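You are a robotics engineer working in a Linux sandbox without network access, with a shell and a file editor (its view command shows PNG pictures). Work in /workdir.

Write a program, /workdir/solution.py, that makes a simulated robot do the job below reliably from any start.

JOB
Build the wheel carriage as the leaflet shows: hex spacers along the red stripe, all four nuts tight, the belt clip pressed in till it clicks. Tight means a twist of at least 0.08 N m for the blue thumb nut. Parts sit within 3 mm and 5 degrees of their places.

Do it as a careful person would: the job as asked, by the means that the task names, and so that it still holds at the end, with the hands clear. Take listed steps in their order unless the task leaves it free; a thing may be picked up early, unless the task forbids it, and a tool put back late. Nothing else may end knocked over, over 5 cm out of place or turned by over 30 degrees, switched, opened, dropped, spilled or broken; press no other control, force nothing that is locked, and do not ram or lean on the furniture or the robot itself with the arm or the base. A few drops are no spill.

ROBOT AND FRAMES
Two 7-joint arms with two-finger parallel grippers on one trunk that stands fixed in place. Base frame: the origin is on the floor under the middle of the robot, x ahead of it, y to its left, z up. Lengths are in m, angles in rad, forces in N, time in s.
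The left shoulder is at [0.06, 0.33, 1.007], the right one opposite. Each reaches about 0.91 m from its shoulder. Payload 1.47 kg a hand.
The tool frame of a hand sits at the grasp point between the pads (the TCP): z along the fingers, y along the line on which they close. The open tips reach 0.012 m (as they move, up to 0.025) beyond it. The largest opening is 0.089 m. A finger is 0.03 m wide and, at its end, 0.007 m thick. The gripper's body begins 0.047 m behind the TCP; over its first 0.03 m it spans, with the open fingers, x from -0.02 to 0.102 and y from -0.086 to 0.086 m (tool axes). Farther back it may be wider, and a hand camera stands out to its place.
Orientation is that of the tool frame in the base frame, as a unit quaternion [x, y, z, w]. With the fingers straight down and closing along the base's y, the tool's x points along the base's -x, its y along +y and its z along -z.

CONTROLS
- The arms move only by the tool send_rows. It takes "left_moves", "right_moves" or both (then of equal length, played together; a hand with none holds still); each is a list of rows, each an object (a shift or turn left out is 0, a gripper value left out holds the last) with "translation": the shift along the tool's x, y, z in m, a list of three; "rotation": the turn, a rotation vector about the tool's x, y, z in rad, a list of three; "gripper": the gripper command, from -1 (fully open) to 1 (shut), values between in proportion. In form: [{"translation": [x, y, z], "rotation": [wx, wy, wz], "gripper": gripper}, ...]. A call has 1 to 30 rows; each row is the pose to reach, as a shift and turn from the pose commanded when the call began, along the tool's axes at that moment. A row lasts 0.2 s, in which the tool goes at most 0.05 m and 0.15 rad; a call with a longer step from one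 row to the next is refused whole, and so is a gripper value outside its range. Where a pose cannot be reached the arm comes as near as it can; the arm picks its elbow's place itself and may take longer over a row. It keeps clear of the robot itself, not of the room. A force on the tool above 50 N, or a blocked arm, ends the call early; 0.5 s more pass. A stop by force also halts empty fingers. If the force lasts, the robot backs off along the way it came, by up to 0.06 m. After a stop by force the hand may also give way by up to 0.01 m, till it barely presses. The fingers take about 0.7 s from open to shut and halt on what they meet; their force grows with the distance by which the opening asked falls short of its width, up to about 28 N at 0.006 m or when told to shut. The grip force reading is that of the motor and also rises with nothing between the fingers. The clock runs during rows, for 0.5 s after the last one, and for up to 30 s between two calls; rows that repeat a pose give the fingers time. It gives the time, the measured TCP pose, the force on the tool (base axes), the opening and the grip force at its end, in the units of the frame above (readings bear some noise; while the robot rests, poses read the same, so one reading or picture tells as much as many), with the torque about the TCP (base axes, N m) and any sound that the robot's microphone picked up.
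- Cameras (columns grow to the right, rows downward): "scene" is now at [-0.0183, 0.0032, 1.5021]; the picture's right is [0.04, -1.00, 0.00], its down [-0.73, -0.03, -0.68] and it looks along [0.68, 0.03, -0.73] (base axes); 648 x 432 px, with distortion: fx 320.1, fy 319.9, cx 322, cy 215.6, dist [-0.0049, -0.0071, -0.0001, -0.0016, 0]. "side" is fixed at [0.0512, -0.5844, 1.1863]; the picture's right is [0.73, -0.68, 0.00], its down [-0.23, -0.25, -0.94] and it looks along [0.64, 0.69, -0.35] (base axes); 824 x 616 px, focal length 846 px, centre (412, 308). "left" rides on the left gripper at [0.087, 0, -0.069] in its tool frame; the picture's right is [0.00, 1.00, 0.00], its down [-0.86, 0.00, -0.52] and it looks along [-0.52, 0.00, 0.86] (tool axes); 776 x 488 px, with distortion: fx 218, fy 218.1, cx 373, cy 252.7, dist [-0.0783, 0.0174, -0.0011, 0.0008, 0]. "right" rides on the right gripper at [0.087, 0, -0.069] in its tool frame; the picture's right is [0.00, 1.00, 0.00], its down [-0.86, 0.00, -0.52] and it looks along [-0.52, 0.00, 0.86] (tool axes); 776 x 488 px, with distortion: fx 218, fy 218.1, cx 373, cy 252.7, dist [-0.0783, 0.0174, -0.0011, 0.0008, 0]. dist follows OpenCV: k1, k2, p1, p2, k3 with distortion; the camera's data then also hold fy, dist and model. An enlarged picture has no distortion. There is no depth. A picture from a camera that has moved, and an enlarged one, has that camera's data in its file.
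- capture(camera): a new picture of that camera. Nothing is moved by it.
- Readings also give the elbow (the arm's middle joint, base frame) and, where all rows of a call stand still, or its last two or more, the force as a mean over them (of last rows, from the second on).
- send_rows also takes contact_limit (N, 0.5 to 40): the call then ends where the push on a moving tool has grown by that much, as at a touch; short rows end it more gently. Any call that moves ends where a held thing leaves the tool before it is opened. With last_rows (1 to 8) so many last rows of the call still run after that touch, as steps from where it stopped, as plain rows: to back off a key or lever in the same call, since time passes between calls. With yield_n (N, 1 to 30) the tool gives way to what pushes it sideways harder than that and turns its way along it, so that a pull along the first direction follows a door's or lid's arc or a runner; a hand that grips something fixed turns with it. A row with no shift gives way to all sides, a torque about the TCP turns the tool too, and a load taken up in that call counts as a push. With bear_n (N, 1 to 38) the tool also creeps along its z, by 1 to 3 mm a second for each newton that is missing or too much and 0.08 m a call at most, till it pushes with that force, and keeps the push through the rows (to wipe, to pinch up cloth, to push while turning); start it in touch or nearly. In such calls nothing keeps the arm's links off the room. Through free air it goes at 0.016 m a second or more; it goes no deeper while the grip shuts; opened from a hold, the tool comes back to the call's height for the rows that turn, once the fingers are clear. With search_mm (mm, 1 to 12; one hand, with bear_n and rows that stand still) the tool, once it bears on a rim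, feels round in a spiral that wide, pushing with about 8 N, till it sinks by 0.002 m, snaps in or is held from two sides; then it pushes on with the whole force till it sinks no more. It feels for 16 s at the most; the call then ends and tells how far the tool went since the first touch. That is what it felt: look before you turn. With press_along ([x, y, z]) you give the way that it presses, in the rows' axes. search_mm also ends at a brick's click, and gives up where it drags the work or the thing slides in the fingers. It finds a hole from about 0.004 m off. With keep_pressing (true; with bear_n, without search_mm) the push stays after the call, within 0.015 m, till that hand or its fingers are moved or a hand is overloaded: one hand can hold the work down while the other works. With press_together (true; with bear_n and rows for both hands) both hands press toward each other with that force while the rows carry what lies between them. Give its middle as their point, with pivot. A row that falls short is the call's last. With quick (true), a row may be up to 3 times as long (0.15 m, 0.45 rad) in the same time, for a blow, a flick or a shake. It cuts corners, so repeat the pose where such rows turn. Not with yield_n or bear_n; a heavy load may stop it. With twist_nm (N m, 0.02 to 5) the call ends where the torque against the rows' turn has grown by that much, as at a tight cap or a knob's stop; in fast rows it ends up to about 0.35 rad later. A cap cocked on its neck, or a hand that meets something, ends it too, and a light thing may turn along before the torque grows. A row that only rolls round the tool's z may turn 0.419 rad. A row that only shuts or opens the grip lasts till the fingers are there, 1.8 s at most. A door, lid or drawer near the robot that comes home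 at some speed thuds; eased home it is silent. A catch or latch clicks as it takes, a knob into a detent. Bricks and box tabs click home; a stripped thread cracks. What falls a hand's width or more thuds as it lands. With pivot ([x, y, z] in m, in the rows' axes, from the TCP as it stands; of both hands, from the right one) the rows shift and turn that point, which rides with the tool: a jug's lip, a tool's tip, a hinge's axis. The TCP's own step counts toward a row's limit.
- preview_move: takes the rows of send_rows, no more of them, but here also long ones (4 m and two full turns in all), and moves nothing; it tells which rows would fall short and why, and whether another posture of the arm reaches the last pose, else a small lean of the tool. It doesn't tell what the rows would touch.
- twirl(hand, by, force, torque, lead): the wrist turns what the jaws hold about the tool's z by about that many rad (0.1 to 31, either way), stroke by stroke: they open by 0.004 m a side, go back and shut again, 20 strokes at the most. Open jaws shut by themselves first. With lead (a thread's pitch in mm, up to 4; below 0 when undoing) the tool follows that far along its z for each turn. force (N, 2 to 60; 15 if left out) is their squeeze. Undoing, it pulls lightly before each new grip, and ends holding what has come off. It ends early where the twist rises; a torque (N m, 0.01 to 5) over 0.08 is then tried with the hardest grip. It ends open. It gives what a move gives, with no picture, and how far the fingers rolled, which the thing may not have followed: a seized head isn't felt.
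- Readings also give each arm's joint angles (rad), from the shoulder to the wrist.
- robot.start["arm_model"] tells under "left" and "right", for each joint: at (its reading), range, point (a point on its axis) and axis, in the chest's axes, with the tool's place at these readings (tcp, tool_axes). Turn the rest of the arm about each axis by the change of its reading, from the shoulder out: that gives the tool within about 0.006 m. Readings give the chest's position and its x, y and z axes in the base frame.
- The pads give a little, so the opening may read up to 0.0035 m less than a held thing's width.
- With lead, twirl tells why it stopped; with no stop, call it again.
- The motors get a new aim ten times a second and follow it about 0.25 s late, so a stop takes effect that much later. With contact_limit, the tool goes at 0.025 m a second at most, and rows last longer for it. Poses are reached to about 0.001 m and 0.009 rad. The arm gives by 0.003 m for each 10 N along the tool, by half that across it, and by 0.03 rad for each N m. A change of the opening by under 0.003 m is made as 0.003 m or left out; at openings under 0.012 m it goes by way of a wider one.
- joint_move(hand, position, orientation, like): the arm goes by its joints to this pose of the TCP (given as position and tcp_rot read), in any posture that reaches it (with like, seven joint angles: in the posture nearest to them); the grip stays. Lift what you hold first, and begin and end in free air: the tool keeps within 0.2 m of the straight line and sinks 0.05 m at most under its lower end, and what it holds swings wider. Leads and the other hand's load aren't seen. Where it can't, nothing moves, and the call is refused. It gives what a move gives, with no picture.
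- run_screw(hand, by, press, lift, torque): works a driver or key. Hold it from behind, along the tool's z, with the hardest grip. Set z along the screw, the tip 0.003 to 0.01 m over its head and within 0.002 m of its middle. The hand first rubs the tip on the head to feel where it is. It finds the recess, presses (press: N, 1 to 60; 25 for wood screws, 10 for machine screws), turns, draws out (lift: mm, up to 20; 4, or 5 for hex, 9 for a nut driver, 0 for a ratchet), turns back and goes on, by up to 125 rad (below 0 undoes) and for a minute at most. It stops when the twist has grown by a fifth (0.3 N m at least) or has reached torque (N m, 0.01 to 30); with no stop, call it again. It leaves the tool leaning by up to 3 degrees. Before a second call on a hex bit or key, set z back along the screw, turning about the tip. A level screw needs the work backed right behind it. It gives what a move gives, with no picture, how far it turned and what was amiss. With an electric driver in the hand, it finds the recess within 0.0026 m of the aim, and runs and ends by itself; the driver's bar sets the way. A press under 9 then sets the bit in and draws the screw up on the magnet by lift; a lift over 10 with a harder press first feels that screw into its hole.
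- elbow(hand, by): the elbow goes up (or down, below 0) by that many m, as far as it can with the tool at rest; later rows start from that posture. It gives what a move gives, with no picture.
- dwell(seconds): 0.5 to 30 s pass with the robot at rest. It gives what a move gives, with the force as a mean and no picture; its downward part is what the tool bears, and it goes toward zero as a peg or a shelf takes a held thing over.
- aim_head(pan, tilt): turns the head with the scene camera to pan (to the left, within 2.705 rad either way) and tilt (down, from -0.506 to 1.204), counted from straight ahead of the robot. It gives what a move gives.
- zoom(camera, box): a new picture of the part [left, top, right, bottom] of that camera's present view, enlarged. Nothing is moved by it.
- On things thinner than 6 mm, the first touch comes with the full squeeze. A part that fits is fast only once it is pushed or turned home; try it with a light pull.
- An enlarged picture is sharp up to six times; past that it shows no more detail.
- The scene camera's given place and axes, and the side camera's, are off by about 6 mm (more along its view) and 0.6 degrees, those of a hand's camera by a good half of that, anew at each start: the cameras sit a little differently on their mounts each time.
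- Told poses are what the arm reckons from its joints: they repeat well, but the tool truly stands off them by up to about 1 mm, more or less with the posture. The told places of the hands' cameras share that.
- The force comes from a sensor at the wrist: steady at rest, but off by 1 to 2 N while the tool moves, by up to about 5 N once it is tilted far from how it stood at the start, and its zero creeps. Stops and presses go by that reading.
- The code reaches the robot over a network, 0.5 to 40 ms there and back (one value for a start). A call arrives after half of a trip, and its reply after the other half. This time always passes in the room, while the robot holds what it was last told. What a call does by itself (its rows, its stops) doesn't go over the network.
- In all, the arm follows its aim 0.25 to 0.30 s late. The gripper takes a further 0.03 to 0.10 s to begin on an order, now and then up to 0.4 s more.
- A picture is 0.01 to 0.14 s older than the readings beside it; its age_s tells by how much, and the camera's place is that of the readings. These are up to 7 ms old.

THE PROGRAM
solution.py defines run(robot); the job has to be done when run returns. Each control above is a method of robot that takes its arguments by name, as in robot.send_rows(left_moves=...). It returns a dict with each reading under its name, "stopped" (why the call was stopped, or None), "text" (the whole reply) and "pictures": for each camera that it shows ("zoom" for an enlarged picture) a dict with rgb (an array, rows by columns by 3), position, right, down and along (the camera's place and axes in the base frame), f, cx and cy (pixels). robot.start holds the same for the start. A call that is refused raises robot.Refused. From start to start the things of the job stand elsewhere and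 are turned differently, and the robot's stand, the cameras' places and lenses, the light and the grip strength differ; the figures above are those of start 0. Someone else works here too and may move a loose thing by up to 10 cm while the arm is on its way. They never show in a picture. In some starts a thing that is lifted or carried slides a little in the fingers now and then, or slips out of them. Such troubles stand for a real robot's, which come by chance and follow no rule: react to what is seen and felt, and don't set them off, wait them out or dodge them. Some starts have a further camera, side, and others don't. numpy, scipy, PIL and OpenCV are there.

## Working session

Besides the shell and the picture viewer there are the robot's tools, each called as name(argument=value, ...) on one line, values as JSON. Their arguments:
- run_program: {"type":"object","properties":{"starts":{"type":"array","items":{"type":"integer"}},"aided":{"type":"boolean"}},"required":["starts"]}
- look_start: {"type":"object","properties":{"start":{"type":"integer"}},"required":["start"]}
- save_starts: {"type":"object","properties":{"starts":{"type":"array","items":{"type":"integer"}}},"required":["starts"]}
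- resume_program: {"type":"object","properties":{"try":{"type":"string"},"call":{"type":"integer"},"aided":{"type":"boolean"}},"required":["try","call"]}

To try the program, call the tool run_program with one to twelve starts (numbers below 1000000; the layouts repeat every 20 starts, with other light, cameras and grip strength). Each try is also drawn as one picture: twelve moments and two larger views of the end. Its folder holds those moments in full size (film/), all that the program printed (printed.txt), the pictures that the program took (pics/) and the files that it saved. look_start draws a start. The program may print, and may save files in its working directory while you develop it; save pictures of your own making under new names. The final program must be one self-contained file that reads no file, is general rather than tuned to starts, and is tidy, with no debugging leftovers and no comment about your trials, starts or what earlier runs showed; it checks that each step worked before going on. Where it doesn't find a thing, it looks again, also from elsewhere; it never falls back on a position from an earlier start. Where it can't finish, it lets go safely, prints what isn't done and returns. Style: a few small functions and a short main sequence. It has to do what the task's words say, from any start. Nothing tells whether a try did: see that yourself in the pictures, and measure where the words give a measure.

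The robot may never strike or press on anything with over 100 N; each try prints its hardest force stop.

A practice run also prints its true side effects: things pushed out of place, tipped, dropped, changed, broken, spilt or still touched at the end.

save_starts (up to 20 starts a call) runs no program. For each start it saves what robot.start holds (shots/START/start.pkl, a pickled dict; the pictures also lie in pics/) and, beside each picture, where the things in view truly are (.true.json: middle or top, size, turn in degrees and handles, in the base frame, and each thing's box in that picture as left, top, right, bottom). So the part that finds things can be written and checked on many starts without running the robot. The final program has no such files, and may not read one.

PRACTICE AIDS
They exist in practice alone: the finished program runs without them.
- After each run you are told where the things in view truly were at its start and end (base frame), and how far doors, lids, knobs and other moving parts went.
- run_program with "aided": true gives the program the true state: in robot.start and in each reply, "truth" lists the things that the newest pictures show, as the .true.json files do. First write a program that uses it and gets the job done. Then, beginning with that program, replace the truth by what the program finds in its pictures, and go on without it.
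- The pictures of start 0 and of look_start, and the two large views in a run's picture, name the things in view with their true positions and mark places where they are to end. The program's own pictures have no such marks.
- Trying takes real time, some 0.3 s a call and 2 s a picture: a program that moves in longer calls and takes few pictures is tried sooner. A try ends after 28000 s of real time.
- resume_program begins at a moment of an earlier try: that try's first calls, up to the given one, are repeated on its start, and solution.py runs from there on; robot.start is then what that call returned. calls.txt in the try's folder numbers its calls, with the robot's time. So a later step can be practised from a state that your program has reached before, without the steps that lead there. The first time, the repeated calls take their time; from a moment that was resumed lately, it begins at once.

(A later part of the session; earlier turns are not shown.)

```bash
cd /workdir; ls; ls dev; wc -l dev/p*.py; cat dev/mk.sh dev/res.sh; cat dev/dbg.py
```

```text
dev
pics
runs
shots
solution.py
start0
a1.py
base0.py
chk.py
dbg.py
e1.py
e10.py
e11.py
e2.py
e3.py
e4.py
e5.py
e6.py
e7.py
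e8.py
e9.py
geo0.py
geo1.py
lm.py
m.png
m1.png
m2.png
m_scene.png
m_side.png
mk.sh
mont.py
mounts.pkl
p1_vision.py
p2_hands.py
p3_bench.py
p4_job.py
res.sh
summ.py
t1.py
t10.py
t2.py
t3.py
t4.py
t5.py
t6.py
t7.py
t8.py
t9.py
  309 dev/p1_vision.py
  141 dev/p2_hands.py
   84 dev/p3_bench.py
  268 dev/p4_job.py
  802 total
cd /workdir; cat dev/p1_vision.py dev/p2_hands.py dev/p3_bench.py $(ls dev/p4_job.py 2>/dev/null) dev/dbg.py dev/$1.py > solution.py; python3 -m py_compile solution.py; rm -rf __pycache__
# usage: res.sh exp run call  -> builds solution.py with S = last STATE logged at or before call
cd /workdir; sh dev/mk.sh $1; python3 - <<P >> solution.py
S=None
for l in open('runs/$2/log.txt'):
    w=l.split()
    if w and w[0].isdigit() and int(w[0])>$3: break
    if l.startswith('STATE'): S=l[6:]
print('\nS =',S)
P


# ---- dev only
import time as _time, traceback as _tb
np.set_printoptions(precision=4, suppress=True, linewidth=220)
_T0 = _time.time()
def log(*a):
    with open('log.txt', 'a') as f: print(*a, file=f)
def mm(p): return np.round(np.array(p) * ([1e3] * 3 + [57.296])[:len(p)], 2).tolist()
class Spy:
    def __init__(s, robot, n=0):
        s.robot, s.n, s.start, s.Refused = robot, n, robot.start, robot.Refused
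        s.truth = robot.start.get('truth')
    def __getattr__(s, name):
        def call(**k):
            s.n += 1
            try: r = getattr(s.robot, name)(**k)
            except Exception as e:
                log(s.n, name, 'REFUSED', e); raise
            if r.get('truth'): s.truth = r['truth']
            h = k.get('hand') or k.get('camera') or ('left' if 'left_moves' in k else 'right')
            o = {a: b for a, b in k.items() if not a.endswith('_moves') and a not in ('hand', 'box', 'camera')}
            if h + '_position' in r:
                rows = k.get(h + '_moves', [])
                e = Rotation.from_matrix(Rotation.from_quat(r[h + '_tcp_rot']).as_matrix() @ np.diag([-1., 1, -1])).as_euler('ZYX', degrees=True)
                extra = {a: b for a, b in r.items() if a not in s.start and a not in ('truth', 'left_moves') and 'mean' not in a and 'allow' not in a}
                log(s.n, name, h, len(rows), o or '', 'p', mm(r[h + '_position']), 'e', np.round(e, 1).tolist(), 'F', r[h + '_contact_force'], 'T', r[h + '_torque'], 'w %.1f' % (1e3 * r[h + '_width']), r[h + '_grip_force'], 'el', np.round(r[h + '_elbow'], 2).tolist(), 't', r['time_s'], 'real %d' % (_time.time() - _T0), (r['stopped'] or '')[:75], {a: b for a, b in extra.items() if not a.startswith('stopped')} or '')
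            else: log(s.n, name, h, o or '')
            s.last = r
            return r
        return call
_fit = fit
VERB = [False]
def fit(view, kind, pose, free):
    p, q = _fit(view, kind, pose, free)
    if view.f > 500 and VERB[0]: log('    fit', kind, mm(p), 'share %.2f' % q)
    return p, q
def state(b): log('STATE', repr([b.mat.tolist(), b.base.tolist(), [(h.mount.tolist(), float(h.floor), h.hold and [x.tolist() for x in h.hold]) for h in b.hands]]))
def restore(robot, S):
    robot = Spy(robot)
    pics = {}
    for n in ('left', 'right'):
        pics[n] = robot.capture(camera=n)['pictures'][n]
    robot.start = dict(robot.start); robot.start.update(robot.dwell(seconds=0.5)); robot.start['pictures'] = pics
    b = Bench(robot); b.mat, b.base = np.array(S[0]), np.array(S[1])
    for h, (m, f, hold) in zip(b.hands, S[2]): h.mount, h.floor, h.hold = np.array(m), f, hold and tuple(map(np.array, hold))
    b.active = min(b.hands, key=lambda h: abs(h.position[1]))
    VERB[0] = True
    return robot, b
_B = []
def note(tag, kind, x):
    log('  NOTE', tag, kind, mm(x) if isinstance(x, np.ndarray) else x)
    if tag == 'SETBACK':
        print(tag, kind, x)
        _B[0].robot.capture(camera=_B[0].active.name); _B[0].robot.capture(camera='scene')
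_attempt = attempt
def attempt(bench, name, *a):
    log('==', name)
    if bench.base is not None: state(bench)
    VERB[0] = name != 'getting ready'
    return _attempt(bench, name, *a)
```

```bash
cd /workdir; cat dev/p1_vision.py
```

```text
"""Builds the wheel carriage of the leaflet with two arms and their hand cameras.

Lengths are in m. A pose is [x, y, z, yaw] of the middle of a part's underside; at yaw 0 a
part's long side lies along y and the base's red stripe points away from the robot.
"""
import itertools

import cv2
import numpy as np
from scipy.optimize import least_squares
from scipy.spatial.transform import Rotation

MM = 0.001
UP = np.array([0.0, 0.0, 1.0])

# The kit.
HEIGHT = dict(round=9 * MM, hex=9 * MM, wheel=11 * MM, nut=12 * MM, plate=4 * MM, clip=18.5 * MM, base=8 * MM)
WIDTH = dict(round=12 * MM, hex=12 * MM, wheel=24 * MM, nut=16 * MM, plate=19 * MM, clip=24 * MM, base=69 * MM)
FACE = dict(round=('grey', 4.6), hex=('yellow', 4.4), wheel=('red', 5.8), nut=('blue', 5.6),
            plate=('grey', 20), clip=('yellow', 5.5))  # colour on a ring of that radius (mm)
POSTS = np.array([[20, 32, 0], [20, -32, 0], [-20, 32, 0], [-20, -32, 0]]) * MM  # stripe side first
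STRIPE = np.array([32, 0, 8]) * MM  # its middle
POST_TOP = 52.5 * MM
SOCKET = 6 * MM
PLATE_STAND = 8.5 * MM
CENTRE = np.zeros(3)
SPACERS = ('hex', 'hex', 'round', 'round')
STACK = ((8 * MM, SPACERS), (17 * MM, ('wheel',) * 4), (28 * MM, SPACERS))  # height and parts of each layer
SEAT = dict(plate=37 * MM, nut=45.5 * MM, clip=42.5 * MM)  # where they rest before they are turned or pressed


# ---------------------------------------------------------------- shapes

def spin(yaw):
    return Rotation.from_euler('z', yaw).as_matrix()


def place(points, pose):
    return points @ spin(pose[3]).T + pose[:3]


def line(a, b, count):
    """Edge samples from a to b (given in mm), each a short segment along the edge."""
    a, b = np.array(a) * MM, np.array(b) * MM
    middles = a + (np.arange(count)[:, None] + 0.5) / count * (b - a)
    half = (b - a) / np.linalg.norm(b - a) * 0.1 * MM
    return np.stack([middles - half, middles + half], 1)


def ring(radius, z, count):
    angles = np.arange(count)[:, None] * 2 * np.pi / count + [-0.02, 0.02]
    return np.stack([radius * np.cos(angles), radius * np.sin(angles), z + 0 * angles], -1) * MM


def disc(radius, count=36):
    angles = np.arange(count) * 2 * np.pi / count
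    return radius * np.c_[np.cos(angles), np.sin(angles)]


def box(half_x, half_y):
    return np.array([[1, 1], [-1, 1], [-1, -1], [1, -1]]) * [half_x, half_y]


def polygon(corners, z, pitch):
    return np.vstack([line([*a, z], [*b, z], round(np.linalg.norm(b - a) / pitch))
                      for a, b in zip(corners, np.roll(corners, -1, 0))])


def prism(section, *heights):
    return np.vstack([np.c_[section, np.full(len(section), z)] for z in heights])


def solid(kind, tip=0, roll=0):
    """The convex pieces (the main one first) of a part that is rolled about its axis and tipped toward -x."""
    pieces = dict(round=[prism(disc(6), 0, 9)], hex=[prism(disc(6.93, 6), 0, 9)],
                  wheel=[np.vstack([prism(disc(12), 2.5, 8.5), prism(disc(9.7), 0, 11)])],
                  nut=[prism(disc(8), 3.5, 12), prism(disc(5.75), 0, 3.5)],
                  clip=[prism(box(7, 12), 5, 18.5), prism(box(4, 7), 0, 5)])[kind]
    pieces = [Rotation.from_euler('zy', [roll, -tip], degrees=True).apply(piece * MM) for piece in pieces]
    return [piece - [*pieces[0].mean(0)[:2], np.vstack(pieces)[:, 2].min()] for piece in pieces]


# The ways in which the small parts can come to rest; the bare name stands for upright.
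RESTS = {kind: solid(kind) for kind in ('round', 'hex', 'wheel', 'nut', 'clip')}
FALLEN = {'round on its side': solid('round', 90), 'hex on its side': solid('hex', 90, 30),
          'wheel on its side': solid('wheel', 90), 'nut on its side': solid('nut', 90),
          'nut upside down': solid('nut', 180), 'clip on its side': solid('clip', 90),
          'clip on its end': solid('clip', 90, 90), 'clip upside down': solid('clip', 180)}
RESTS.update(FALLEN)
HEIGHT.update({rest: np.vstack(pieces)[:, 2].max() for rest, pieces in FALLEN.items()})
WIDTH.update({rest: np.ptp(np.vstack(pieces)[:, :2], axis=0).max() for rest, pieces in FALLEN.items()})


def thread(post, eye):
    """The bright threaded end of a post as seen from eye."""
    bearing = np.arctan2(*(eye - post)[1::-1])
    x, y, top = -2.5 * np.sin(bearing), 2.5 * np.cos(bearing), POST_TOP / MM
    sides = [line([s * x, s * y, top - 12], [s * x, s * y, top - 2.5], 10) for s in (1, -1)]
    return np.vstack(sides + [ring(1.5, top, 20)]) + post


def outline(kind, eye):
    """The edges by which a thing is known, in its own frame."""
    top = HEIGHT.get(kind, 0) / MM
    if kind == 'round':
        edges = [ring(6.0, top, 48), ring(3.15, top, 24)]
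    elif kind == 'hex':
        edges = [polygon(disc(6.93, 6), top, 0.87), ring(2.7, top, 30)]
    elif kind == 'wheel':
        edges = [ring(8.0, top, 40), ring(6.95, top, 30), ring(4.55, top, 30)]
    elif kind == 'nut':
        edges = [ring(8.0, top, 54), ring(3.25, top, 20)]
    elif kind == 'plate':
        edges = [polygon(box(29, 44), top, 3)] + [ring(3.0, top, 12) + post for post in POSTS]
    elif kind == 'clip':
        edges = [polygon(box(6.9, 12), top, 1.3)]
    else:
        edges = [thread(post, eye) for post in POSTS]
    return np.vstack(edges)


# ---------------------------------------------------------------- seeing

def slopes(rgb):
    """Colour gradients along the columns and the rows, evened out over light and shade."""
    tone = cv2.GaussianBlur(np.sqrt(rgb.astype(np.float32) + 8), (0, 0), 0.9)
    return cv2.Sobel(tone, -1, 1, 0) / 8, cv2.Sobel(tone, -1, 0, 1) / 8


def sample(image, pixels):
    pixels = pixels.astype(np.float32)
    return cv2.remap(image, pixels[..., 0], pixels[..., 1], cv2.INTER_CUBIC)


class View:
    """A picture with its camera; mount is the turn and shift of the camera off its told place."""

    def __init__(self, picture, mount=np.zeros(6)):
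        told = Rotation.from_matrix(np.column_stack([picture[k] for k in ('right', 'down', 'along')]))
        self.picture, self.rgb = picture, picture['rgb']
        self.axes = (told * Rotation.from_rotvec(mount[:3])).as_matrix()
        self.eye = picture['position'] + told.apply(mount[3:])
        self.f, self.centre = picture['f'], np.array([picture['cx'], picture['cy']])

    def project(self, points):
        local = (points - self.eye) @ self.axes
        flat = local[..., :2] / np.maximum(local[..., 2:], 1e-3)
        if 'dist' in self.picture:
            r2 = (flat ** 2).sum(-1, keepdims=True).clip(0, 3)
            flat = flat * (1 + self.picture['dist'][0] * r2 + self.picture['dist'][1] * r2 ** 2)
        return self.f * flat + self.centre

    def on_level(self, pixels, z):
        rays = np.concatenate([(pixels - self.centre) / self.f, np.ones_like(pixels[..., :1])], -1) @ self.axes.T
        return self.eye + rays * (z - self.eye[2]) / rays[..., 2:]

    def plan(self, corner, shape, cell):
        """The level plane through corner as seen from above; rows run along x, columns along y."""
        x, y = np.mgrid[:shape[0], :shape[1]] * cell
        return sample(self.rgb, self.project(corner + np.stack([x, y, 0 * x], -1)))

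    def edges(self, kind, pose):
        return outline(kind, spin(-pose[3]) @ (self.eye - pose[:3]))


def search(view, kind, guess, span, turns=(0.0,), count=1):
    """The poses within span (in x and y) of guess at which the outline matches best."""
    top = guess[2] + HEIGHT.get(kind, POST_TOP)
    cell = np.linalg.norm(view.eye - [*guess[:2], top]) / view.f
    traces = [view.on_level(view.project(place(view.edges(kind, pose), pose)), top)[..., :2] - guess[:2]
              for pose in guess + np.outer(turns, [0, 0, 0, 1])]
    rim, reach = int(abs(np.vstack(traces)).max() / cell) + 2, np.ceil(np.ones(2) * span / cell).astype(int)
    gy, gx = slopes(view.plan(np.r_[guess[:2] - (reach + rim) * cell, top], 2 * (reach + rim) + 1, cell))
    xx, yy, xy = (gx * gx).sum(2), (gy * gy).sum(2), (gx * gy).sum(2)
    field = np.dstack([yy - xx, -2 * xy]) / (xx + yy + 0.2 ** 2)[..., None]
    scores = []
    for trace in traces:
        angle = 2 * np.arctan2(*(trace[:, 1] - trace[:, 0]).T[::-1])
        template = np.zeros((2 * rim + 1, 2 * rim + 1, 2), np.float32)
        rows, columns = np.round(trace.mean(1) / cell).astype(int).T + rim
        np.add.at(template, (rows, columns), np.c_[np.cos(angle), np.sin(angle)] / len(trace))
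        scores.append(cv2.matchTemplate(field, template, cv2.TM_CCORR))
    best, turn = np.max(scores, 0), np.argmax(scores, 0)
    poses = []
    for _ in range(count):
        row, column = np.unravel_index(best.argmax(), best.shape)
        poses.append(guess + np.r_[([row, column] - reach) * cell, 0, turns[turn[row, column]]])
        cv2.circle(best, (int(column), int(row)), int(8 * MM / cell), -1.0, -1)
    return poses


def fit(view, kind, pose, free):
    """Refines the free entries of pose on the picture's edges; also gives the share of edges met."""
    pose, (gu, gv), edges = pose.copy(), slopes(view.rgb), view.edges(kind, pose)

    def misses(values):
        pose[free], bloom = values[:-1], values[-1]
        return ((view.project(place(edges.mean(1), pose)) - targets) * normals).sum(1) - bloom * brighter

    for reach in (4.0, 2.5, 2.0):
        ends = view.project(place(edges, pose))
        normals = (ends[:, 1] - ends[:, 0])[:, ::-1] * [1, -1]
        normals /= np.linalg.norm(normals, axis=1, keepdims=True)
        steps = np.arange(-reach, reach + 0.01, 0.125)
        probes = ends.mean(1)[:, None] + steps[:, None] * normals[:, None]
        u, v, (nu, nv) = sample(gu, probes), sample(gv, probes), normals.T[..., None, None]
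        across, along = u * nu + v * nv, u * nv - v * nu
        peak = np.arange(len(edges)), np.linalg.norm(across, axis=2).argmax(1)
        strength = np.linalg.norm(across[peak], axis=1)
        good = (strength > np.maximum(0.12, 2 * np.linalg.norm(along[peak], axis=1))) & (abs(steps[peak[1]]) < reach)
        targets, brighter = probes[peak], np.tanh(2 * across[peak].mean(1))
        if good.sum() < 12:
            return pose, 0.0
        result = least_squares(lambda values: np.r_[misses(values)[good], 0.5 * values[-1]], np.r_[pose[free], 0],
                               loss='cauchy', f_scale=0.4, x_scale=np.r_[np.array([MM, MM, MM, 0.02])[free], 5])
        met = good & (abs(misses(result.x)) < 1.0)
    return pose, met.mean()


def colour(view, points):
    """The name of the colour that the picture mostly has at these points."""
    r, g, b = np.median(sample(view.rgb, view.project(points)).reshape(-1, 3), 0) + 1
    if b > 1.35 * r and b > 1.1 * g:
        return 'blue'
    if g > 1.15 * r:
        return 'green'
    if b < 0.85 * g:
        return 'yellow'
    return 'red' if r > 1.3 * g else 'grey'


def turns_of(kind):
    """The yaws at which an outline looks different."""
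    limit, step = dict(hex=(30, 10), clip=(90, 10), plate=(90, 4)).get(kind, (0, 1))
    return np.radians(np.arange(-limit, limit + 1, step))


def confirm(view, kind, pose, least=0.5):
    """The refined pose, if edges and colour there are those of such a part; else None."""
    free = dict(hex=[0, 1, 3], clip=[0, 1, 3], plate=[0, 1, 2, 3]).get(kind, [0, 1])
    pose, share = fit(view, kind, pose, free)
    name, radius = FACE[kind]
    if share >= least and colour(view, place(ring(radius, HEIGHT[kind] / MM, 24), pose)) == name:
        return pose


def locate(view, kind, guess, span, least=0.5):
    """The pose of the part of that kind within span of guess, or None."""
    return confirm(view, kind, search(view, kind, guess, span, turns_of(kind))[0], least)


def stands_out(rgb):
    """Where a picture differs from its surroundings other than by being in shade."""
    near, around = cv2.medianBlur(rgb, 3), cv2.medianBlur(rgb, 101)
    ratio = np.log((near + 10.0) / (around + 10.0))
    return ~is_green(near) & ((np.ptp(ratio, axis=2) > 0.2) | (ratio.mean(2) > 0.3) | (ratio.mean(2) < -1.1))


def match(view, rests, guess, span):
    """The overlap, name and pose of the rest whose silhouette best covers a thing within span of guess."""
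    cell, rim, z = 0.5 * MM, 64, guess[2] + 7 * MM
    reach, best = int(span / cell), (0.0, None, guess)
    things = stands_out(view.plan(np.r_[guess[:2] - (reach + rim) * cell, z], [2 * (reach + rim) + 1] * 2, cell))
    for rest, yaw in itertools.product(rests, np.radians(np.arange(0, 360, 7.5))):
        mask = np.zeros((2 * rim + 1, 2 * rim + 1), np.uint8)
        for piece in RESTS[rest]:
            cast = view.on_level(view.project(place(piece, np.r_[guess[:3], yaw])), z) - guess[:3]
            cv2.fillConvexPoly(mask, cv2.convexHull(np.int32(8 * (cast[:, 1::-1] / cell + rim))), 1, shift=3)
        inside, near = [cv2.matchTemplate(np.uint8(things), m, cv2.TM_CCORR) for m in (mask, cv2.dilate(mask, np.ones((13, 13))))]
        _, overlap, _, pixel = cv2.minMaxLoc(inside / (mask.sum() + near - inside))
        if overlap > best[0]:
            best = overlap, rest, np.r_[guess[:2] + (np.array(pixel[::-1]) - reach) * cell, guess[2], yaw]
    return best


def find_stripe(view, middle, span):
    """The base's pose by its red stripe, or None."""
    corner = np.r_[middle[:2] - span, middle[2] + STRIPE[2]]
    r, g, b = np.moveaxis(view.plan(corner, (2 * span / MM).astype(int), MM).astype(np.float32), -1, 0)
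    red = (r > 1.6 * g + 10) & (b > 0.75 * g)
    count, labels = cv2.connectedComponents(cv2.dilate(red.astype(np.uint8), np.ones((13, 13))))
    for label in range(1, count):
        centre, size, angle = cv2.minAreaRect(np.argwhere(red & (labels == label)))
        if 70 < max(size) < 105 and min(size) < 9:
            for yaw in np.radians(angle + 90 * (size[0] > size[1]) + np.array([0, -180])):
                pose = np.r_[corner + np.r_[centre, 0] * MM - spin(yaw) @ STRIPE, np.angle(np.exp(1j * yaw))]
                if colour(view, place(ring(12, 8, 24), pose)) == 'grey':
                    return pose


def is_green(rgb):
    r, g, b = np.moveaxis(rgb.astype(np.float32), -1, 0)
    return (g > 1.2 * r + 2) & (g > 1.05 * b + 2)


def find_mat(views):
    """The corners of the mat, at the height where the views agree on it best; None if it isn't seen."""
    cell, best = 5 * MM, (0.3, None)
    for z in np.arange(0.55, 0.95, 0.003):
        corner = np.array([0.2, -0.7, z])
        votes = sum(is_green(view.plan(corner, (190, 280), cell)).astype(np.uint8) for view in views)
        count, labels, stats, _ = cv2.connectedComponentsWithStats(np.minimum(votes, 1))
        shared = np.bincount(labels[votes > 1], minlength=count + 1)
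        mat = shared.argmax()
        agreement = (votes[labels == mat] - 1.0).mean() if shared[mat] * cell ** 2 > 0.02 else 0
        if agreement > best[0]:
            box = cv2.boxPoints(cv2.minAreaRect(np.argwhere((labels == mat) & (votes > 1))))
            best = agreement, corner + np.c_[box * cell, np.zeros(4)]
    return best[1]
```

```bash
cd /workdir; cat dev/p2_hands.py; cat dev/p3_bench.py
```

```text
# ---------------------------------------------------------------- hands

TIP = 25 * MM  # how far the fingertips reach beyond the TCP at small openings
FULL_OPENING = 88.8 * MM
WRIST = 0.247  # from the TCP back to the wrist joint
REACH = 0.715  # from the shoulder out to the wrist
ELBOW_UP = [-0.2, 0.4, 0.4, 1.8, -0.15, 1.1, -2.8]
CLEAR = 75 * MM  # height over the mat at which fingertips and loads pass over the work
STROKE = 3.65  # one stroke on a nut, in rad
PUSH = 2 * MM  # how far the hand leads a nut down during a stroke
TWIST = 0.13  # N m
NUDGES = np.array([[0, 0, 0], [1, 0, 0], [-1, 0, 0], [0, 1, 0], [0, -1, 0], [2, 0, 0], [-2, 0, 0]]) * MM
TRIES = 5


class Setback(Exception):
    """A step that did not work."""


def expect(result, otherwise):
    if result is None or (np.ndim(result) == 0 and not result):
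        raise Setback(otherwise)
    return result


def attitude(yaw, tilt=0.0):
    """Tool axes with the fingers down and leaning outward by tilt; they close along the turned y."""
    return Rotation.from_euler('ZY', [yaw, -tilt]).as_matrix() @ np.diag([-1.0, 1.0, -1.0])


def heading(axes):
    return np.arctan2(-axes[0, 1], axes[1, 1])


def command(opening):
    return float(np.clip(1 - 2 * opening / FULL_OPENING, -1, 1))


class Hand:
    """One arm with its gripper and camera; both hands share the latest readings."""

    def __init__(self, robot, name, readings):
        self.robot, self.name, self.readings = robot, name, readings
        self.side = 1 if name == 'left' else -1
        self.shoulder = np.array(readings['chest position']) + [0.06, 0.33 * self.side, 0]
        self.mount = np.zeros(6)
        self.floor = self.hold = self.taken_from = self.heard = None
        self.first_pose = self.position, self.axes

    position = property(lambda self: np.array(self.readings[self.name + '_position']))
    axes = property(lambda self: Rotation.from_quat(self.readings[self.name + '_tcp_rot']).as_matrix())
    force = property(lambda self: np.array(self.readings[self.name + '_contact_force']))
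    torque = property(lambda self: np.array(self.readings[self.name + '_torque']))
    width = property(lambda self: self.readings[self.name + '_width'])

    def call(self, control, **arguments):
        reply = getattr(self.robot, control)(**arguments)
        self.readings.update(reply)
        self.heard = reply.get('heard')
        return reply

    def send(self, rows, **options):
        return self.call('send_rows', **{self.name + '_moves': rows}, **options)

    def move(self, position, axes=None, opening=None, step=0.04, **options):
        """Goes in a straight line, easing in and out; gives why it was stopped, or None."""
        axes = self.axes if axes is None else axes
        shift = self.axes.T @ (position - self.position)
        turn = Rotation.from_matrix(self.axes.T @ axes).as_rotvec()
        count = int(1.6 * max(np.linalg.norm(shift) / step, np.linalg.norm(turn) / 0.14)) + 2
        if count > 28:
            halfway = (position + self.position) / 2, self.axes @ Rotation.from_rotvec(turn / 2).as_matrix()
            return self.move(*halfway, opening, step, **options) or self.move(position, axes, opening, step, **options)
        shares = np.sin(np.pi / 2 * np.minimum(np.arange(1, count + 3) / count, 1)) ** 2
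        grip = {} if opening is None else dict(gripper=command(opening))
        rows = [dict(translation=(shift * share).tolist(), rotation=(turn * share).tolist(), **grip) for share in shares]
        return self.send(rows, **options)['stopped']

    def roll(self, angle, push=0.0, opening=None, step=0.41, **options):
        """Sets the opening, shifts by push along the fingers and rolls about them; gives why it was stopped, or None."""
        count = int(abs(angle) / step) + 1
        rows = [dict(translation=[0, 0, push], rotation=[0, 0, angle * i / count]) for i in range(count + 1)]
        return self.send(([] if opening is None else [dict(gripper=command(opening))]) + rows, **options)['stopped']

    def raise_elbow(self, position, axes):
        """Goes to a pose in free air in the posture that keeps the elbow up, away from the room."""
        self.call('joint_move', hand=self.name, position=position.tolist(),
                  orientation=Rotation.from_matrix(axes).as_quat().tolist(), like=ELBOW_UP)

    def grip(self, opening):
        self.send([dict(gripper=command(opening))])

    def over(self, point):
        """The TCP's place at passing height over point."""
        return np.r_[point[:2], self.floor + CLEAR + TIP]

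    def rise(self):
        if self.over(self.position)[2] > self.position[2] + 2 * MM:
            self.move(self.over(self.position), step=0.02)

    def release(self):
        """Opens a little and rises."""
        self.hold = None
        self.grip(self.width + 7 * MM)
        self.rise()

    def look(self, point, zoom):
        """An enlarged picture around point."""
        lens, (position, axes) = View(self.robot.start['pictures'][self.name], self.mount), self.first_pose
        middle = lens.project(position + axes @ self.axes.T @ (point - self.position))
        size = np.array(lens.rgb.shape[1::-1])
        corner = np.clip(middle - size / zoom / 2, 0, size - size / zoom)
        reply = self.robot.zoom(camera=self.name, box=[*corner.tolist(), *(corner + size / zoom).tolist()])
        return View(reply['pictures']['zoom'], self.mount)

    def approach(self, point, yaw, period=None):
        """The most upright axes, turned to yaw as far as the wrist lets, with which the tips reach over point."""
        limit = np.arctan2(*(point - self.shoulder)[1::-1]) + 0.1 * self.side
        short = max(self.side * (limit - yaw), 0)
        yaw += self.side * (period * np.ceil(short / period) if period and short > 0.05 else short)
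        for tilt in np.arange(0, 0.9, 0.02):
            wrist = point + CLEAR * UP - (WRIST + TIP) * attitude(yaw, tilt)[:, 2]
            if np.linalg.norm(wrist - self.shoulder) < REACH:
                return attitude(yaw, tilt)
        raise Setback('a part is out of reach')

    def take_hold(self, pose):
        """Notes that a part at pose now rides with the tool."""
        self.hold = self.axes.T @ (pose[:3] - self.position), self.axes.T @ spin(pose[3])

    def held_pose(self):
        offset, turn = self.hold
        return np.r_[self.position + self.axes @ offset, heading(self.axes @ turn)]

    def carry(self, pose, **options):
        """Brings the held part to pose."""
        offset, turn = self.hold
        axes = spin(pose[3]) @ turn.T
        return self.move(pose[:3] - axes @ offset, axes, **options)


# ---------------------------------------------------------------- the bench

def calibrate(hand, marks):
    """Finds how the camera sits on the hand, and the mat's height, by viewing the same parts from several sides."""
    kinds, poses = [kind for kind, _ in marks], np.array([pose for _, pose in marks])
    middle, tops, sightings = np.median(poses[:, :3], 0), np.array([HEIGHT[kind] for kind in kinds]), []
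    first = np.r_[hand.mount, middle[2], poses[:, :2].ravel()]
    doubt = np.r_[[0.01] * 3, [5 * MM] * 3, 10 * MM, [20 * MM] * (2 * len(poses))]

    def misses(values):
        spots = values[7:].reshape(-1, 2)
        seen = [View(picture, values[:6]).on_level(pixels, values[6] + tops[which, None])[:, :2] - spots[which]
                for picture, which, pixels in sightings]
        return np.r_[np.concatenate(seen).ravel() / (0.2 * MM), (values - first) / doubt]

    values = first
    for yaw, tilt, height in ((0.1, 0, 0.18), (0.1, 0, 0.08), (0.8, 0, 0.1), (1.6, 0, 0.1), (1.6, 0.35, 0.1),
                              (0.1, 0.4, 0.08), (0.1, -0.2, 0.12)):
        hand.move(middle + height * UP, attitude(hand.side * yaw, tilt))
        view = hand.look(middle, 1.4 + 9 * height)
        found = [locate(view, kind, pose, 15 * MM, 0.4) for kind, pose in zip(kinds, poses)]
        which = [i for i, pose in enumerate(found) if pose is not None]
        if which:
            sightings.append((view.picture, which, view.project(np.array([found[i][:3] + tops[i] * UP for i in which]))))
            values = least_squares(misses, values, loss='soft_l1', x_scale=doubt).x
            hand.mount, poses[:, 2], poses[:, :2] = values[:6], values[6], values[7:].reshape(-1, 2)
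    hand.floor = values[6]
    return len(sightings) >= 5 and np.median(abs(misses(values))) < 2


class Bench:
    """The two hands and what they know about the mat and the base."""

    def __init__(self, robot):
        readings = dict(robot.start)
        self.left, self.right = self.hands = [Hand(robot, name, readings) for name in ('left', 'right')]
        self.robot, self.covered = robot, False
        self.mat = self.base = self.active = None

    def use(self, hand):
        """Makes room for hand."""
        if self.active not in (None, hand):
            self.park(self.active)
        self.active = hand
        return hand

    def unfold(self, hand):
        """From wherever the hand starts: inward first, then forward, so that the arm sweeps no wall."""
        for x in (hand.position[0], hand.shoulder[0] + 0.36):
            hand.move(np.array([x, 0.22 * hand.side, self.mat[2] + 0.27]), opening=FULL_OPENING)
        hand.raise_elbow(self.mat + [-0.14, 0.25 * hand.side, 0.22], attitude(0.1 * hand.side))

    def hover(self, hand, offset, axes):
        hand.rise()
        position = self.mat + np.array(offset) * [1, hand.side, 1]
        hand.move(position, axes, FULL_OPENING)
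        if abs(hand.readings[hand.name + '_joint angles'][2] - ELBOW_UP[2]) > 0.3:
            hand.raise_elbow(position, axes)

    def park(self, hand):
        self.hover(hand, [-0.14, 0.25, 0.22], attitude(0.1 * hand.side))

    def overview(self, hand):
        self.hover(self.use(hand), [-0.06, 0.16, 0.22], attitude(0.0, 0.26))
        return hand.look(self.mat + [0, 0.12 * hand.side, 0], 2)

    def survey(self, hand, kind):
        """The parts of that kind on the hand's side of the mat."""
        middle = np.r_[self.mat[:2] + [0, 0.12 * hand.side], hand.floor + PLATE_STAND * (kind == 'plate'), 0]
        view, poses = self.overview(hand), []
        for guess in search(view, kind, middle, np.array([0.16, 0.2]), turns_of(kind), 16):
            pose = confirm(view, kind, guess, 0.4)
            if pose is not None and all(np.linalg.norm(pose[:2] - other[:2]) > WIDTH[kind] for other in poses):
                poses.append(pose)
        return poses

    def on(self, spot, height):
        """The pose at that spot of the base, that high over the mat."""
        return np.r_[place(spot + height * UP, self.base), self.base[3]]

    def on_base(self, pose):
        return (abs(spin(-self.base[3]) @ (pose[:3] - self.base[:3]))[:2] < [0.04, 0.054]).all()
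```

```bash
cd /workdir; cat dev/p4_job.py; cat dev/e10.py dev/e11.py
```

```text
# ---------------------------------------------------------------- taking parts

def close_up(hand, kind, pose):
    return hand.look(pose[:3] + HEIGHT[kind] * UP, 3.2 if kind == 'plate' else 6)


def see(hand, kind, pose, span, least=0.5):
    return locate(close_up(hand, kind, pose), kind, pose, span, least)


def crowding(view, kind, pose, yaw):
    """The share of the fingers' footprints beside a part that is not bare mat."""
    x, y = np.mgrid[-17:18:2, 3:21:2].reshape(2, -1) * MM
    y = np.r_[y + WIDTH[kind] / 2, -y - WIDTH[kind] / 2]
    pixels = view.project(place(np.c_[np.r_[x, x], y, 0 * y], np.r_[pose[:3], yaw]))
    body = np.vstack([ring(WIDTH[kind] / MM / 2 + 2, z, 16)[:, 0] for z in (0, HEIGHT[kind] / MM)])
    hull = cv2.convexHull(view.project(place(body, pose)).astype(np.float32))
    beside = [cv2.pointPolygonTest(hull, pixel.tolist(), False) < 0 for pixel in pixels]
    return np.mean(beside & ~is_green(sample(cv2.blur(view.rgb, (5, 5)), pixels[None])[0]))


def grip_axes(hand, kind, pose, view=None):
    """Tool axes for gripping a part; with a view, turned so that the fingers have room beside it."""
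    period = dict(hex=np.pi / 3, clip=np.pi, plate=np.pi).get(kind)
    axes = hand.approach(pose[:3], pose[3], period)
    if view is None or period == np.pi:
        return axes
    turns = np.arange(0, np.pi, period or np.pi / 12)
    costs = [crowding(view, kind, pose, heading(axes) + hand.side * turn) + 0.03 * turn for turn in turns]
    return hand.approach(pose[:3], heading(axes) + hand.side * turns[np.argmin(costs)])


def grip_point(kind, pose, axes):
    """Where the TCP goes so that the pads' lower ends meet the part."""
    lean = -axes[2, 0]
    low = dict(plate=5 * MM, clip=10 * MM).get(kind, 1.2 * MM) + 13 * MM * lean
    return pose[:3] + low * UP - min(40 * MM * lean, 8 * MM) * axes[:, 0] * [1, 1, 0] - TIP * axes[:, 2]


def take(hand, kind, pose):
    """Grips the part at pose."""
    axes = grip_axes(hand, kind, pose)
    hand.move(hand.over(grip_point(kind, pose, axes)), axes, WIDTH[kind] + 10 * MM)
    pose = expect(see(hand, kind, pose, 10 * MM), f'the {kind} has gone')
    axes = grip_axes(hand, kind, pose, hand.look(pose[:3], 4))
    point = grip_point(kind, pose, axes)
    if not np.allclose(axes, hand.axes, atol=0.1):
        hand.move(hand.over(point), axes)
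    hand.move(point, axes, step=6 * MM, contact_limit=3)
    expect(np.linalg.norm(hand.position - point) < 2.5 * MM, f'the fingers met something beside the {kind}')
    expect(see(hand, kind, pose, 3 * MM, 0.25), f'the {kind} has gone')
    hand.grip(0)
    expect(abs(hand.width - WIDTH[kind]) < 2.5 * MM, f'the grip missed the {kind}')
    pose = expect(see(hand, kind, pose, 4 * MM, 0.25), f'the {kind} shifted in the grip')
    hand.take_hold(pose if kind in ('clip', 'plate') else np.r_[pose[:3], heading(axes)])
    hand.taken_from = hand.held_pose()


def fetch(bench, kind):
    """Finds a loose part of that kind and lifts it; gives the hand that holds it."""
    for hand in bench.hands if kind in ('round', 'hex', 'plate') else bench.hands[::-1]:
        poses = [pose for pose in bench.survey(hand, kind) if not bench.on_base(pose)]
        for pose in sorted(poses, key=lambda pose: np.linalg.norm(pose[:2] - bench.base[:2])):
            pose = see(hand, kind, pose, 4 * MM, 0.65 if kind == 'plate' else 0.5)
            if pose is not None:
                take(hand, kind, pose)
                hand.rise()
                return hand
    raise Setback(f'no {kind} is to be seen')


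def let_go(hand):
    """Frees the hand; what it still holds goes back to where it was taken from."""
    if hand.hold is not None and hand.width > 5 * MM:
        hand.rise()
        hand.carry(hand.taken_from + [0, 0, CLEAR, 0])
        hand.carry(hand.taken_from, step=6 * MM, contact_limit=2)
    hand.release()


# ---------------------------------------------------------------- the base

def see_base(bench, hand, guess, span=8 * MM):
    """The base's pose by its posts, or by the top plate once that is on; None if it isn't near guess."""
    if bench.covered:
        seat = np.array([0, 0, SEAT['plate'], 0])
        pose = see(hand, 'plate', guess + seat, span, 0.35)
        return None if pose is None else pose - seat
    view = hand.look(guess[:3] + POST_TOP * UP, 3.5)
    pose, share = fit(view, 'posts', search(view, 'posts', guess, span, np.radians(np.arange(-6, 7, 2)))[0], [0, 1, 2, 3])
    if share > 0.35 and abs(pose[2] - guess[2]) < 3 * MM:
        return pose


def bring_base(bench):
    """Sets the base on the near side of the mat, where both hands reach it upright."""
    hand, handle = bench.left, np.array([-20, 0, 30]) * MM
    base = expect(find_stripe(bench.overview(hand), np.r_[bench.mat[:2], hand.floor], np.array([0.16, 0.3])),
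                  'the base is not to be seen')
    for height, limit in ((55 * MM, None), (0, 3)):
        axes = hand.approach(place(handle, base), base[3])
        hand.move(place(handle, base) + height * UP - TIP * axes[:, 2], axes, step=0.04 if height else 6 * MM,
                  **(dict(contact_limit=limit) if limit else {}))
        if height:
            base = expect(see_base(bench, hand, base, 10 * MM), 'the base has gone')
    hand.grip(0)
    expect(abs(hand.width - WIDTH['base']) < 3 * MM, 'the grip missed the base')
    hand.take_hold(base)
    goal = np.r_[bench.mat[:2] + spin(base[3])[:2, :2] @ [-0.085, 0], base[2:]]
    hand.carry(base + [0, 0, 4 * MM, 0])
    hand.carry(goal + [0, 0, 4 * MM, 0], step=15 * MM)
    hand.carry(goal - [0, 0, MM, 0], step=2 * MM, contact_limit=3)
    hand.hold = None
    hand.grip(FULL_OPENING)
    hand.rise()
    bench.base = expect(see_base(bench, hand, goal), 'the base did not come along')


# ---------------------------------------------------------------- fitting parts

def line_up(bench, hand, kind, spot):
    """Holds the part over its spot on the base, measuring both afresh."""
    hand.carry(bench.on(spot, CLEAR))
    expect(hand.width > WIDTH[kind] - 3 * MM, f'the {kind} slipped out')
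    held = hand.held_pose()
    pose = expect(see(hand, kind, held, 3 * MM, 0.25), f'the {kind} slid in the fingers')
    note('drift', kind, pose - held)
    expect(np.linalg.norm(pose[:3] - held[:3]) < MM, f'the {kind} slid in the fingers')
    hand.take_hold(pose if kind in ('clip', 'plate') else np.r_[pose[:3], held[3]])
    bench.base = expect(see_base(bench, hand, bench.base), 'the base has gone')


def put_on(bench, kind, spot, seat):
    """Fetches a part and lowers it onto its spot on the base."""
    hand = fetch(bench, kind)
    mouth = SEAT['plate'] + HEIGHT['plate'] + SOCKET if kind == 'clip' else POST_TOP
    for nudge in NUDGES:
        line_up(bench, hand, kind, spot)
        hand.carry(bench.on(spot + nudge, mouth + 3 * MM))
        note('aim', kind, hand.held_pose() - bench.on(spot + nudge, mouth + 3 * MM))
        hand.carry(bench.on(spot + nudge, seat - 0.5 * MM), step=4 * MM, contact_limit=4)
        note('end', kind, hand.held_pose() - bench.on(spot + nudge, seat))
        if hand.held_pose()[2] - bench.base[2] < min(seat + 4 * MM, mouth - MM):
            break
    else:
        raise Setback(f'the {kind} would not go on')
    hand.hold = None
    if kind == 'nut':
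        hand.roll(STROKE, PUSH)
        hand.roll(-STROKE, -PUSH, WIDTH[kind] + 6 * MM)
    hand.release()
    note('seated', kind, see(hand, kind, bench.on(spot, seat), 3 * MM, 0.25) - bench.on(spot, seat))


def steady(bench, hand):
    """Grips the top plate at the hand's end, leaning out of the other hand's way."""
    axes = attitude(bench.base[3] - hand.side * np.pi / 2, 0.65)
    point = bench.on(np.array([0, 44 * MM * hand.side, 0]), 29 * MM)[:3] - 21 * MM * axes[:, 2]
    hand.move(point - 0.05 * axes[:, 2], axes, 0.08)
    hand.move(point, axes, step=0.01, contact_limit=3)
    hand.grip(0)
    expect(abs(hand.width - 58 * MM) < 3 * MM, 'the grip missed the top plate')


def tighten(bench, hand, spot):
    """Runs a nut down stroke by stroke till the twist rises, then proves that twist with a fresh grip."""
    opening, outward = WIDTH['nut'] + 6 * MM, attitude(bench.base[3] - hand.side * np.pi / 2)
    hand.move(bench.on(spot, 65 * MM + TIP)[:3], outward, opening)
    view, nut = close_up(hand, 'nut', bench.on(spot, SEAT['nut'])), bench.on(spot, SEAT['nut'])
    nut = expect(locate(view, 'nut', nut, 8 * MM, 0.25), 'a nut is not on its post')
    nut = fit(view, 'nut', nut, [0, 1, 2])[0]
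    note('nut before', 'nut', nut - bench.on(spot, 0))
    hand.move(np.r_[nut[:2], bench.base[2] + 47.5 * MM + TIP], outward, step=0.01, contact_limit=3)
    hand.roll(-STROKE / 2 + 0.6 * hand.side)
    start = heading(hand.axes)
    for _ in range(16):
        stopped = hand.roll(STROKE, PUSH, 0, twist_nm=TWIST)
        hand.roll(-((start - heading(hand.axes) + 0.5) % (2 * np.pi) - 0.5), 0 if stopped else -PUSH, opening)
        if stopped:
            break
    proved = hand.roll(0.6, 0, 0, step=0.1, twist_nm=TWIST)
    hand.grip(opening)
    hand.move(hand.position + 20 * MM * UP)
    hand.roll((heading(hand.axes) - heading(outward) + np.pi) % (2 * np.pi) - np.pi)
    view = close_up(hand, 'nut', nut)
    nut = fit(view, 'nut', search(view, 'nut', np.r_[nut[:2], bench.base[2] + 42 * MM, 0], 5 * MM)[0], [0, 1, 2])[0]
    note('nut after', 'nut', nut - bench.on(spot, 0))
    expect(proved and nut[2] - bench.base[2] < 43.5 * MM, 'a nut is not tight')


def tighten_nuts(bench):
    """Each hand tightens the two nuts at its end while the other holds the carriage."""
    def stand_by(hand):
        hand.move(bench.base[:3] + [0, 0.17 * hand.side, 0.15], attitude(-hand.side * np.pi / 2))

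    bench.base = expect(see_base(bench, bench.active, bench.base), 'the base has gone')
    for hand in bench.hands:
        bench.park(hand)
        hand.roll(-hand.side * (1.5 * np.pi - 0.1))
    for turner, holder in (bench.hands, bench.hands[::-1]):
        steady(bench, holder)
        for spot in POSTS[POSTS[:, 1] * turner.side > 0]:
            tighten(bench, turner, spot)
        stand_by(turner)
        holder.grip(0.08)
        holder.move(holder.position - 0.06 * holder.axes[:, 2])
        stand_by(holder)
    for hand in bench.hands:
        hand.roll(hand.side * (1.5 * np.pi - 0.1))
        bench.park(hand)


def press_clip(bench):
    """Presses the clip home with the shut fingertips."""
    hand = bench.active
    hand.move(bench.on(CENTRE, CLEAR + TIP)[:3], attitude(bench.base[3]), 0)
    for force in (25, 38, 40):
        hand.move(bench.on(CENTRE, 25 * MM + TIP)[:3], step=5 * MM, contact_limit=force)
        if hand.heard in ('snap', 'click'):
            return hand.release()
    raise Setback('the clip did not click')


# ---------------------------------------------------------------- the job

def get_ready(bench):
    """Finds the mat, brings both hands over it and calibrates their cameras."""
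    corners = find_mat([View(bench.robot.start['pictures'][name]) for name in ('scene', 'left', 'right')])
    bench.mat = expect(corners, 'the mat is not to be seen').mean(0)
    for hand in bench.hands:
        hand.floor = bench.mat[2]
        bench.unfold(hand)
    for hand, kinds in ((bench.right, ('wheel', 'nut')), (bench.left, ('round', 'hex'))):
        marks = [(kind, pose) for kind in kinds for pose in bench.survey(hand, kind)]
        expect(len(marks) > 2 and calibrate(hand, marks), 'a hand camera could not be calibrated')


def attempt(bench, name, step, *arguments):
    """Does a step, freeing the hands and beginning it anew after a setback."""
    for _ in range(TRIES):
        try:
            return step(bench, *arguments)
        except Setback as setback:
            reason = setback
            note('SETBACK', name, reason)
            for hand in bench.hands:
                let_go(hand)
    raise Setback(f'{name} and all later steps: {reason}')


def build(bench):
    attempt(bench, 'getting ready', get_ready)
    attempt(bench, 'placing the base', bring_base)
    for seat, kinds in STACK:
        for kind, post in zip(kinds, POSTS):
            attempt(bench, f'fitting a {kind}', put_on, kind, post, seat)
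    attempt(bench, 'fitting the top plate', put_on, 'plate', CENTRE, SEAT['plate'])
    bench.covered = True
    if globals().get('SHORT'): return
    for post in POSTS:
        attempt(bench, 'fitting a nut', put_on, 'nut', post, SEAT['nut'])
    attempt(bench, 'tightening the nuts', tighten_nuts)
    attempt(bench, 'fitting the clip', put_on, 'clip', CENTRE, SEAT['clip'])
    attempt(bench, 'pressing the clip', press_clip)
    for hand in bench.hands:
        bench.park(hand)
SHORT = True
def run(robot):
    robot = Spy(robot)
    try:
        b = Bench(robot); _B.append(b)
        build(b)
        state(b); print('done')
    except Exception:
        log(_tb.format_exc()); print(_tb.format_exc()[-300:])
def drop(hand, goal):
    shift = hand.axes.T @ (goal - hand.position); n = 10
    rows = [dict(translation=(shift * min(i / n, 1)).tolist(), gripper=1 if i < 6 else command(hand.width + 10 * MM)) for i in range(1, n + 3)]
    hand.send(rows); hand.hold = None
def top_view(hand, p, zoom=5):
    axes = attitude(0.1 * hand.side + np.arctan2(*(p[:3] - hand.shoulder)[1::-1]), 0.45)
    hand.move(p[:3] + 0.13 * UP - axes @ [0.087, 0, -0.069], axes, FULL_OPENING)
    return hand.look(p[:3], zoom)
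def run(robot):
    robot = Spy(robot)
    try:
        b = Bench(robot); _B.append(b)
        attempt(b, 'getting ready', get_ready); attempt(b, 'base', bring_base); state(b)
        h = b.left
        h.move(np.array([0.45, 0.1, 1.15]), attitude(np.pi / 2), 0.012)
        robot.aim_head(pan=0.15, tilt=0.45)
        v = View(robot.capture(camera='scene')['pictures']['scene'])
        for p, z in ((h.position + 0.1 * UP, 2), (h.position, 6)):
            c = v.project(p); robot.zoom(camera='scene', box=[*(c - np.array([324, 216]) / z).tolist(), *(c + np.array([324, 216]) / z).tolist()])
        robot.aim_head(pan=0.0, tilt=0.8)
        b.park(h)
        for kind, x, y in (('round', 0.0, 0.05), ('hex', 0.03, 0.06), ('wheel', 0.02, -0.04), ('wheel', 0.0, -0.1), ('nut', 0.02, -0.06), ('nut', 0.04, -0.06), ('nut', 0.05, -0.1), ('nut', 0.03, -0.12), ('clip', 0.03, -0.04), ('plate', 0.04, 0.04)):
            log('== drop', kind)
            try: h = fetch(b, kind)
            except Setback as e:
                log('NOTE fail', e); [let_go(g) for g in b.hands]; continue
            drop(h, h.over(b.mat + [x, y, 0]))
            b.overview(h)
            log('TRUTH', [(t['name'], mm(t['centre']), t.get('yaw'), t.get('tilt')) for t in robot.truth if t['name'].split()[0] != 'xx' and abs(t.get('tilt') or 0) > 5])
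        robot.capture(camera='scene')
        for t in list(robot.truth):
            if abs(t.get('tilt') or 0) > 5 and abs(t['centre'][2] - 0.76) < 0.03 and t['centre'][0] < 0.86:
                p = np.array(t['centre']); h = b.use(b.left if p[1] > 0 else b.right)
                log('LOOK', t)
                top_view(h, p)
                axes = h.approach(p, 0.0)
                h.move(h.over(p), axes); h.look(p, 6)
        print('done')
    except Exception:
        log(_tb.format_exc()); print(_tb.format_exc()[-300:])
```

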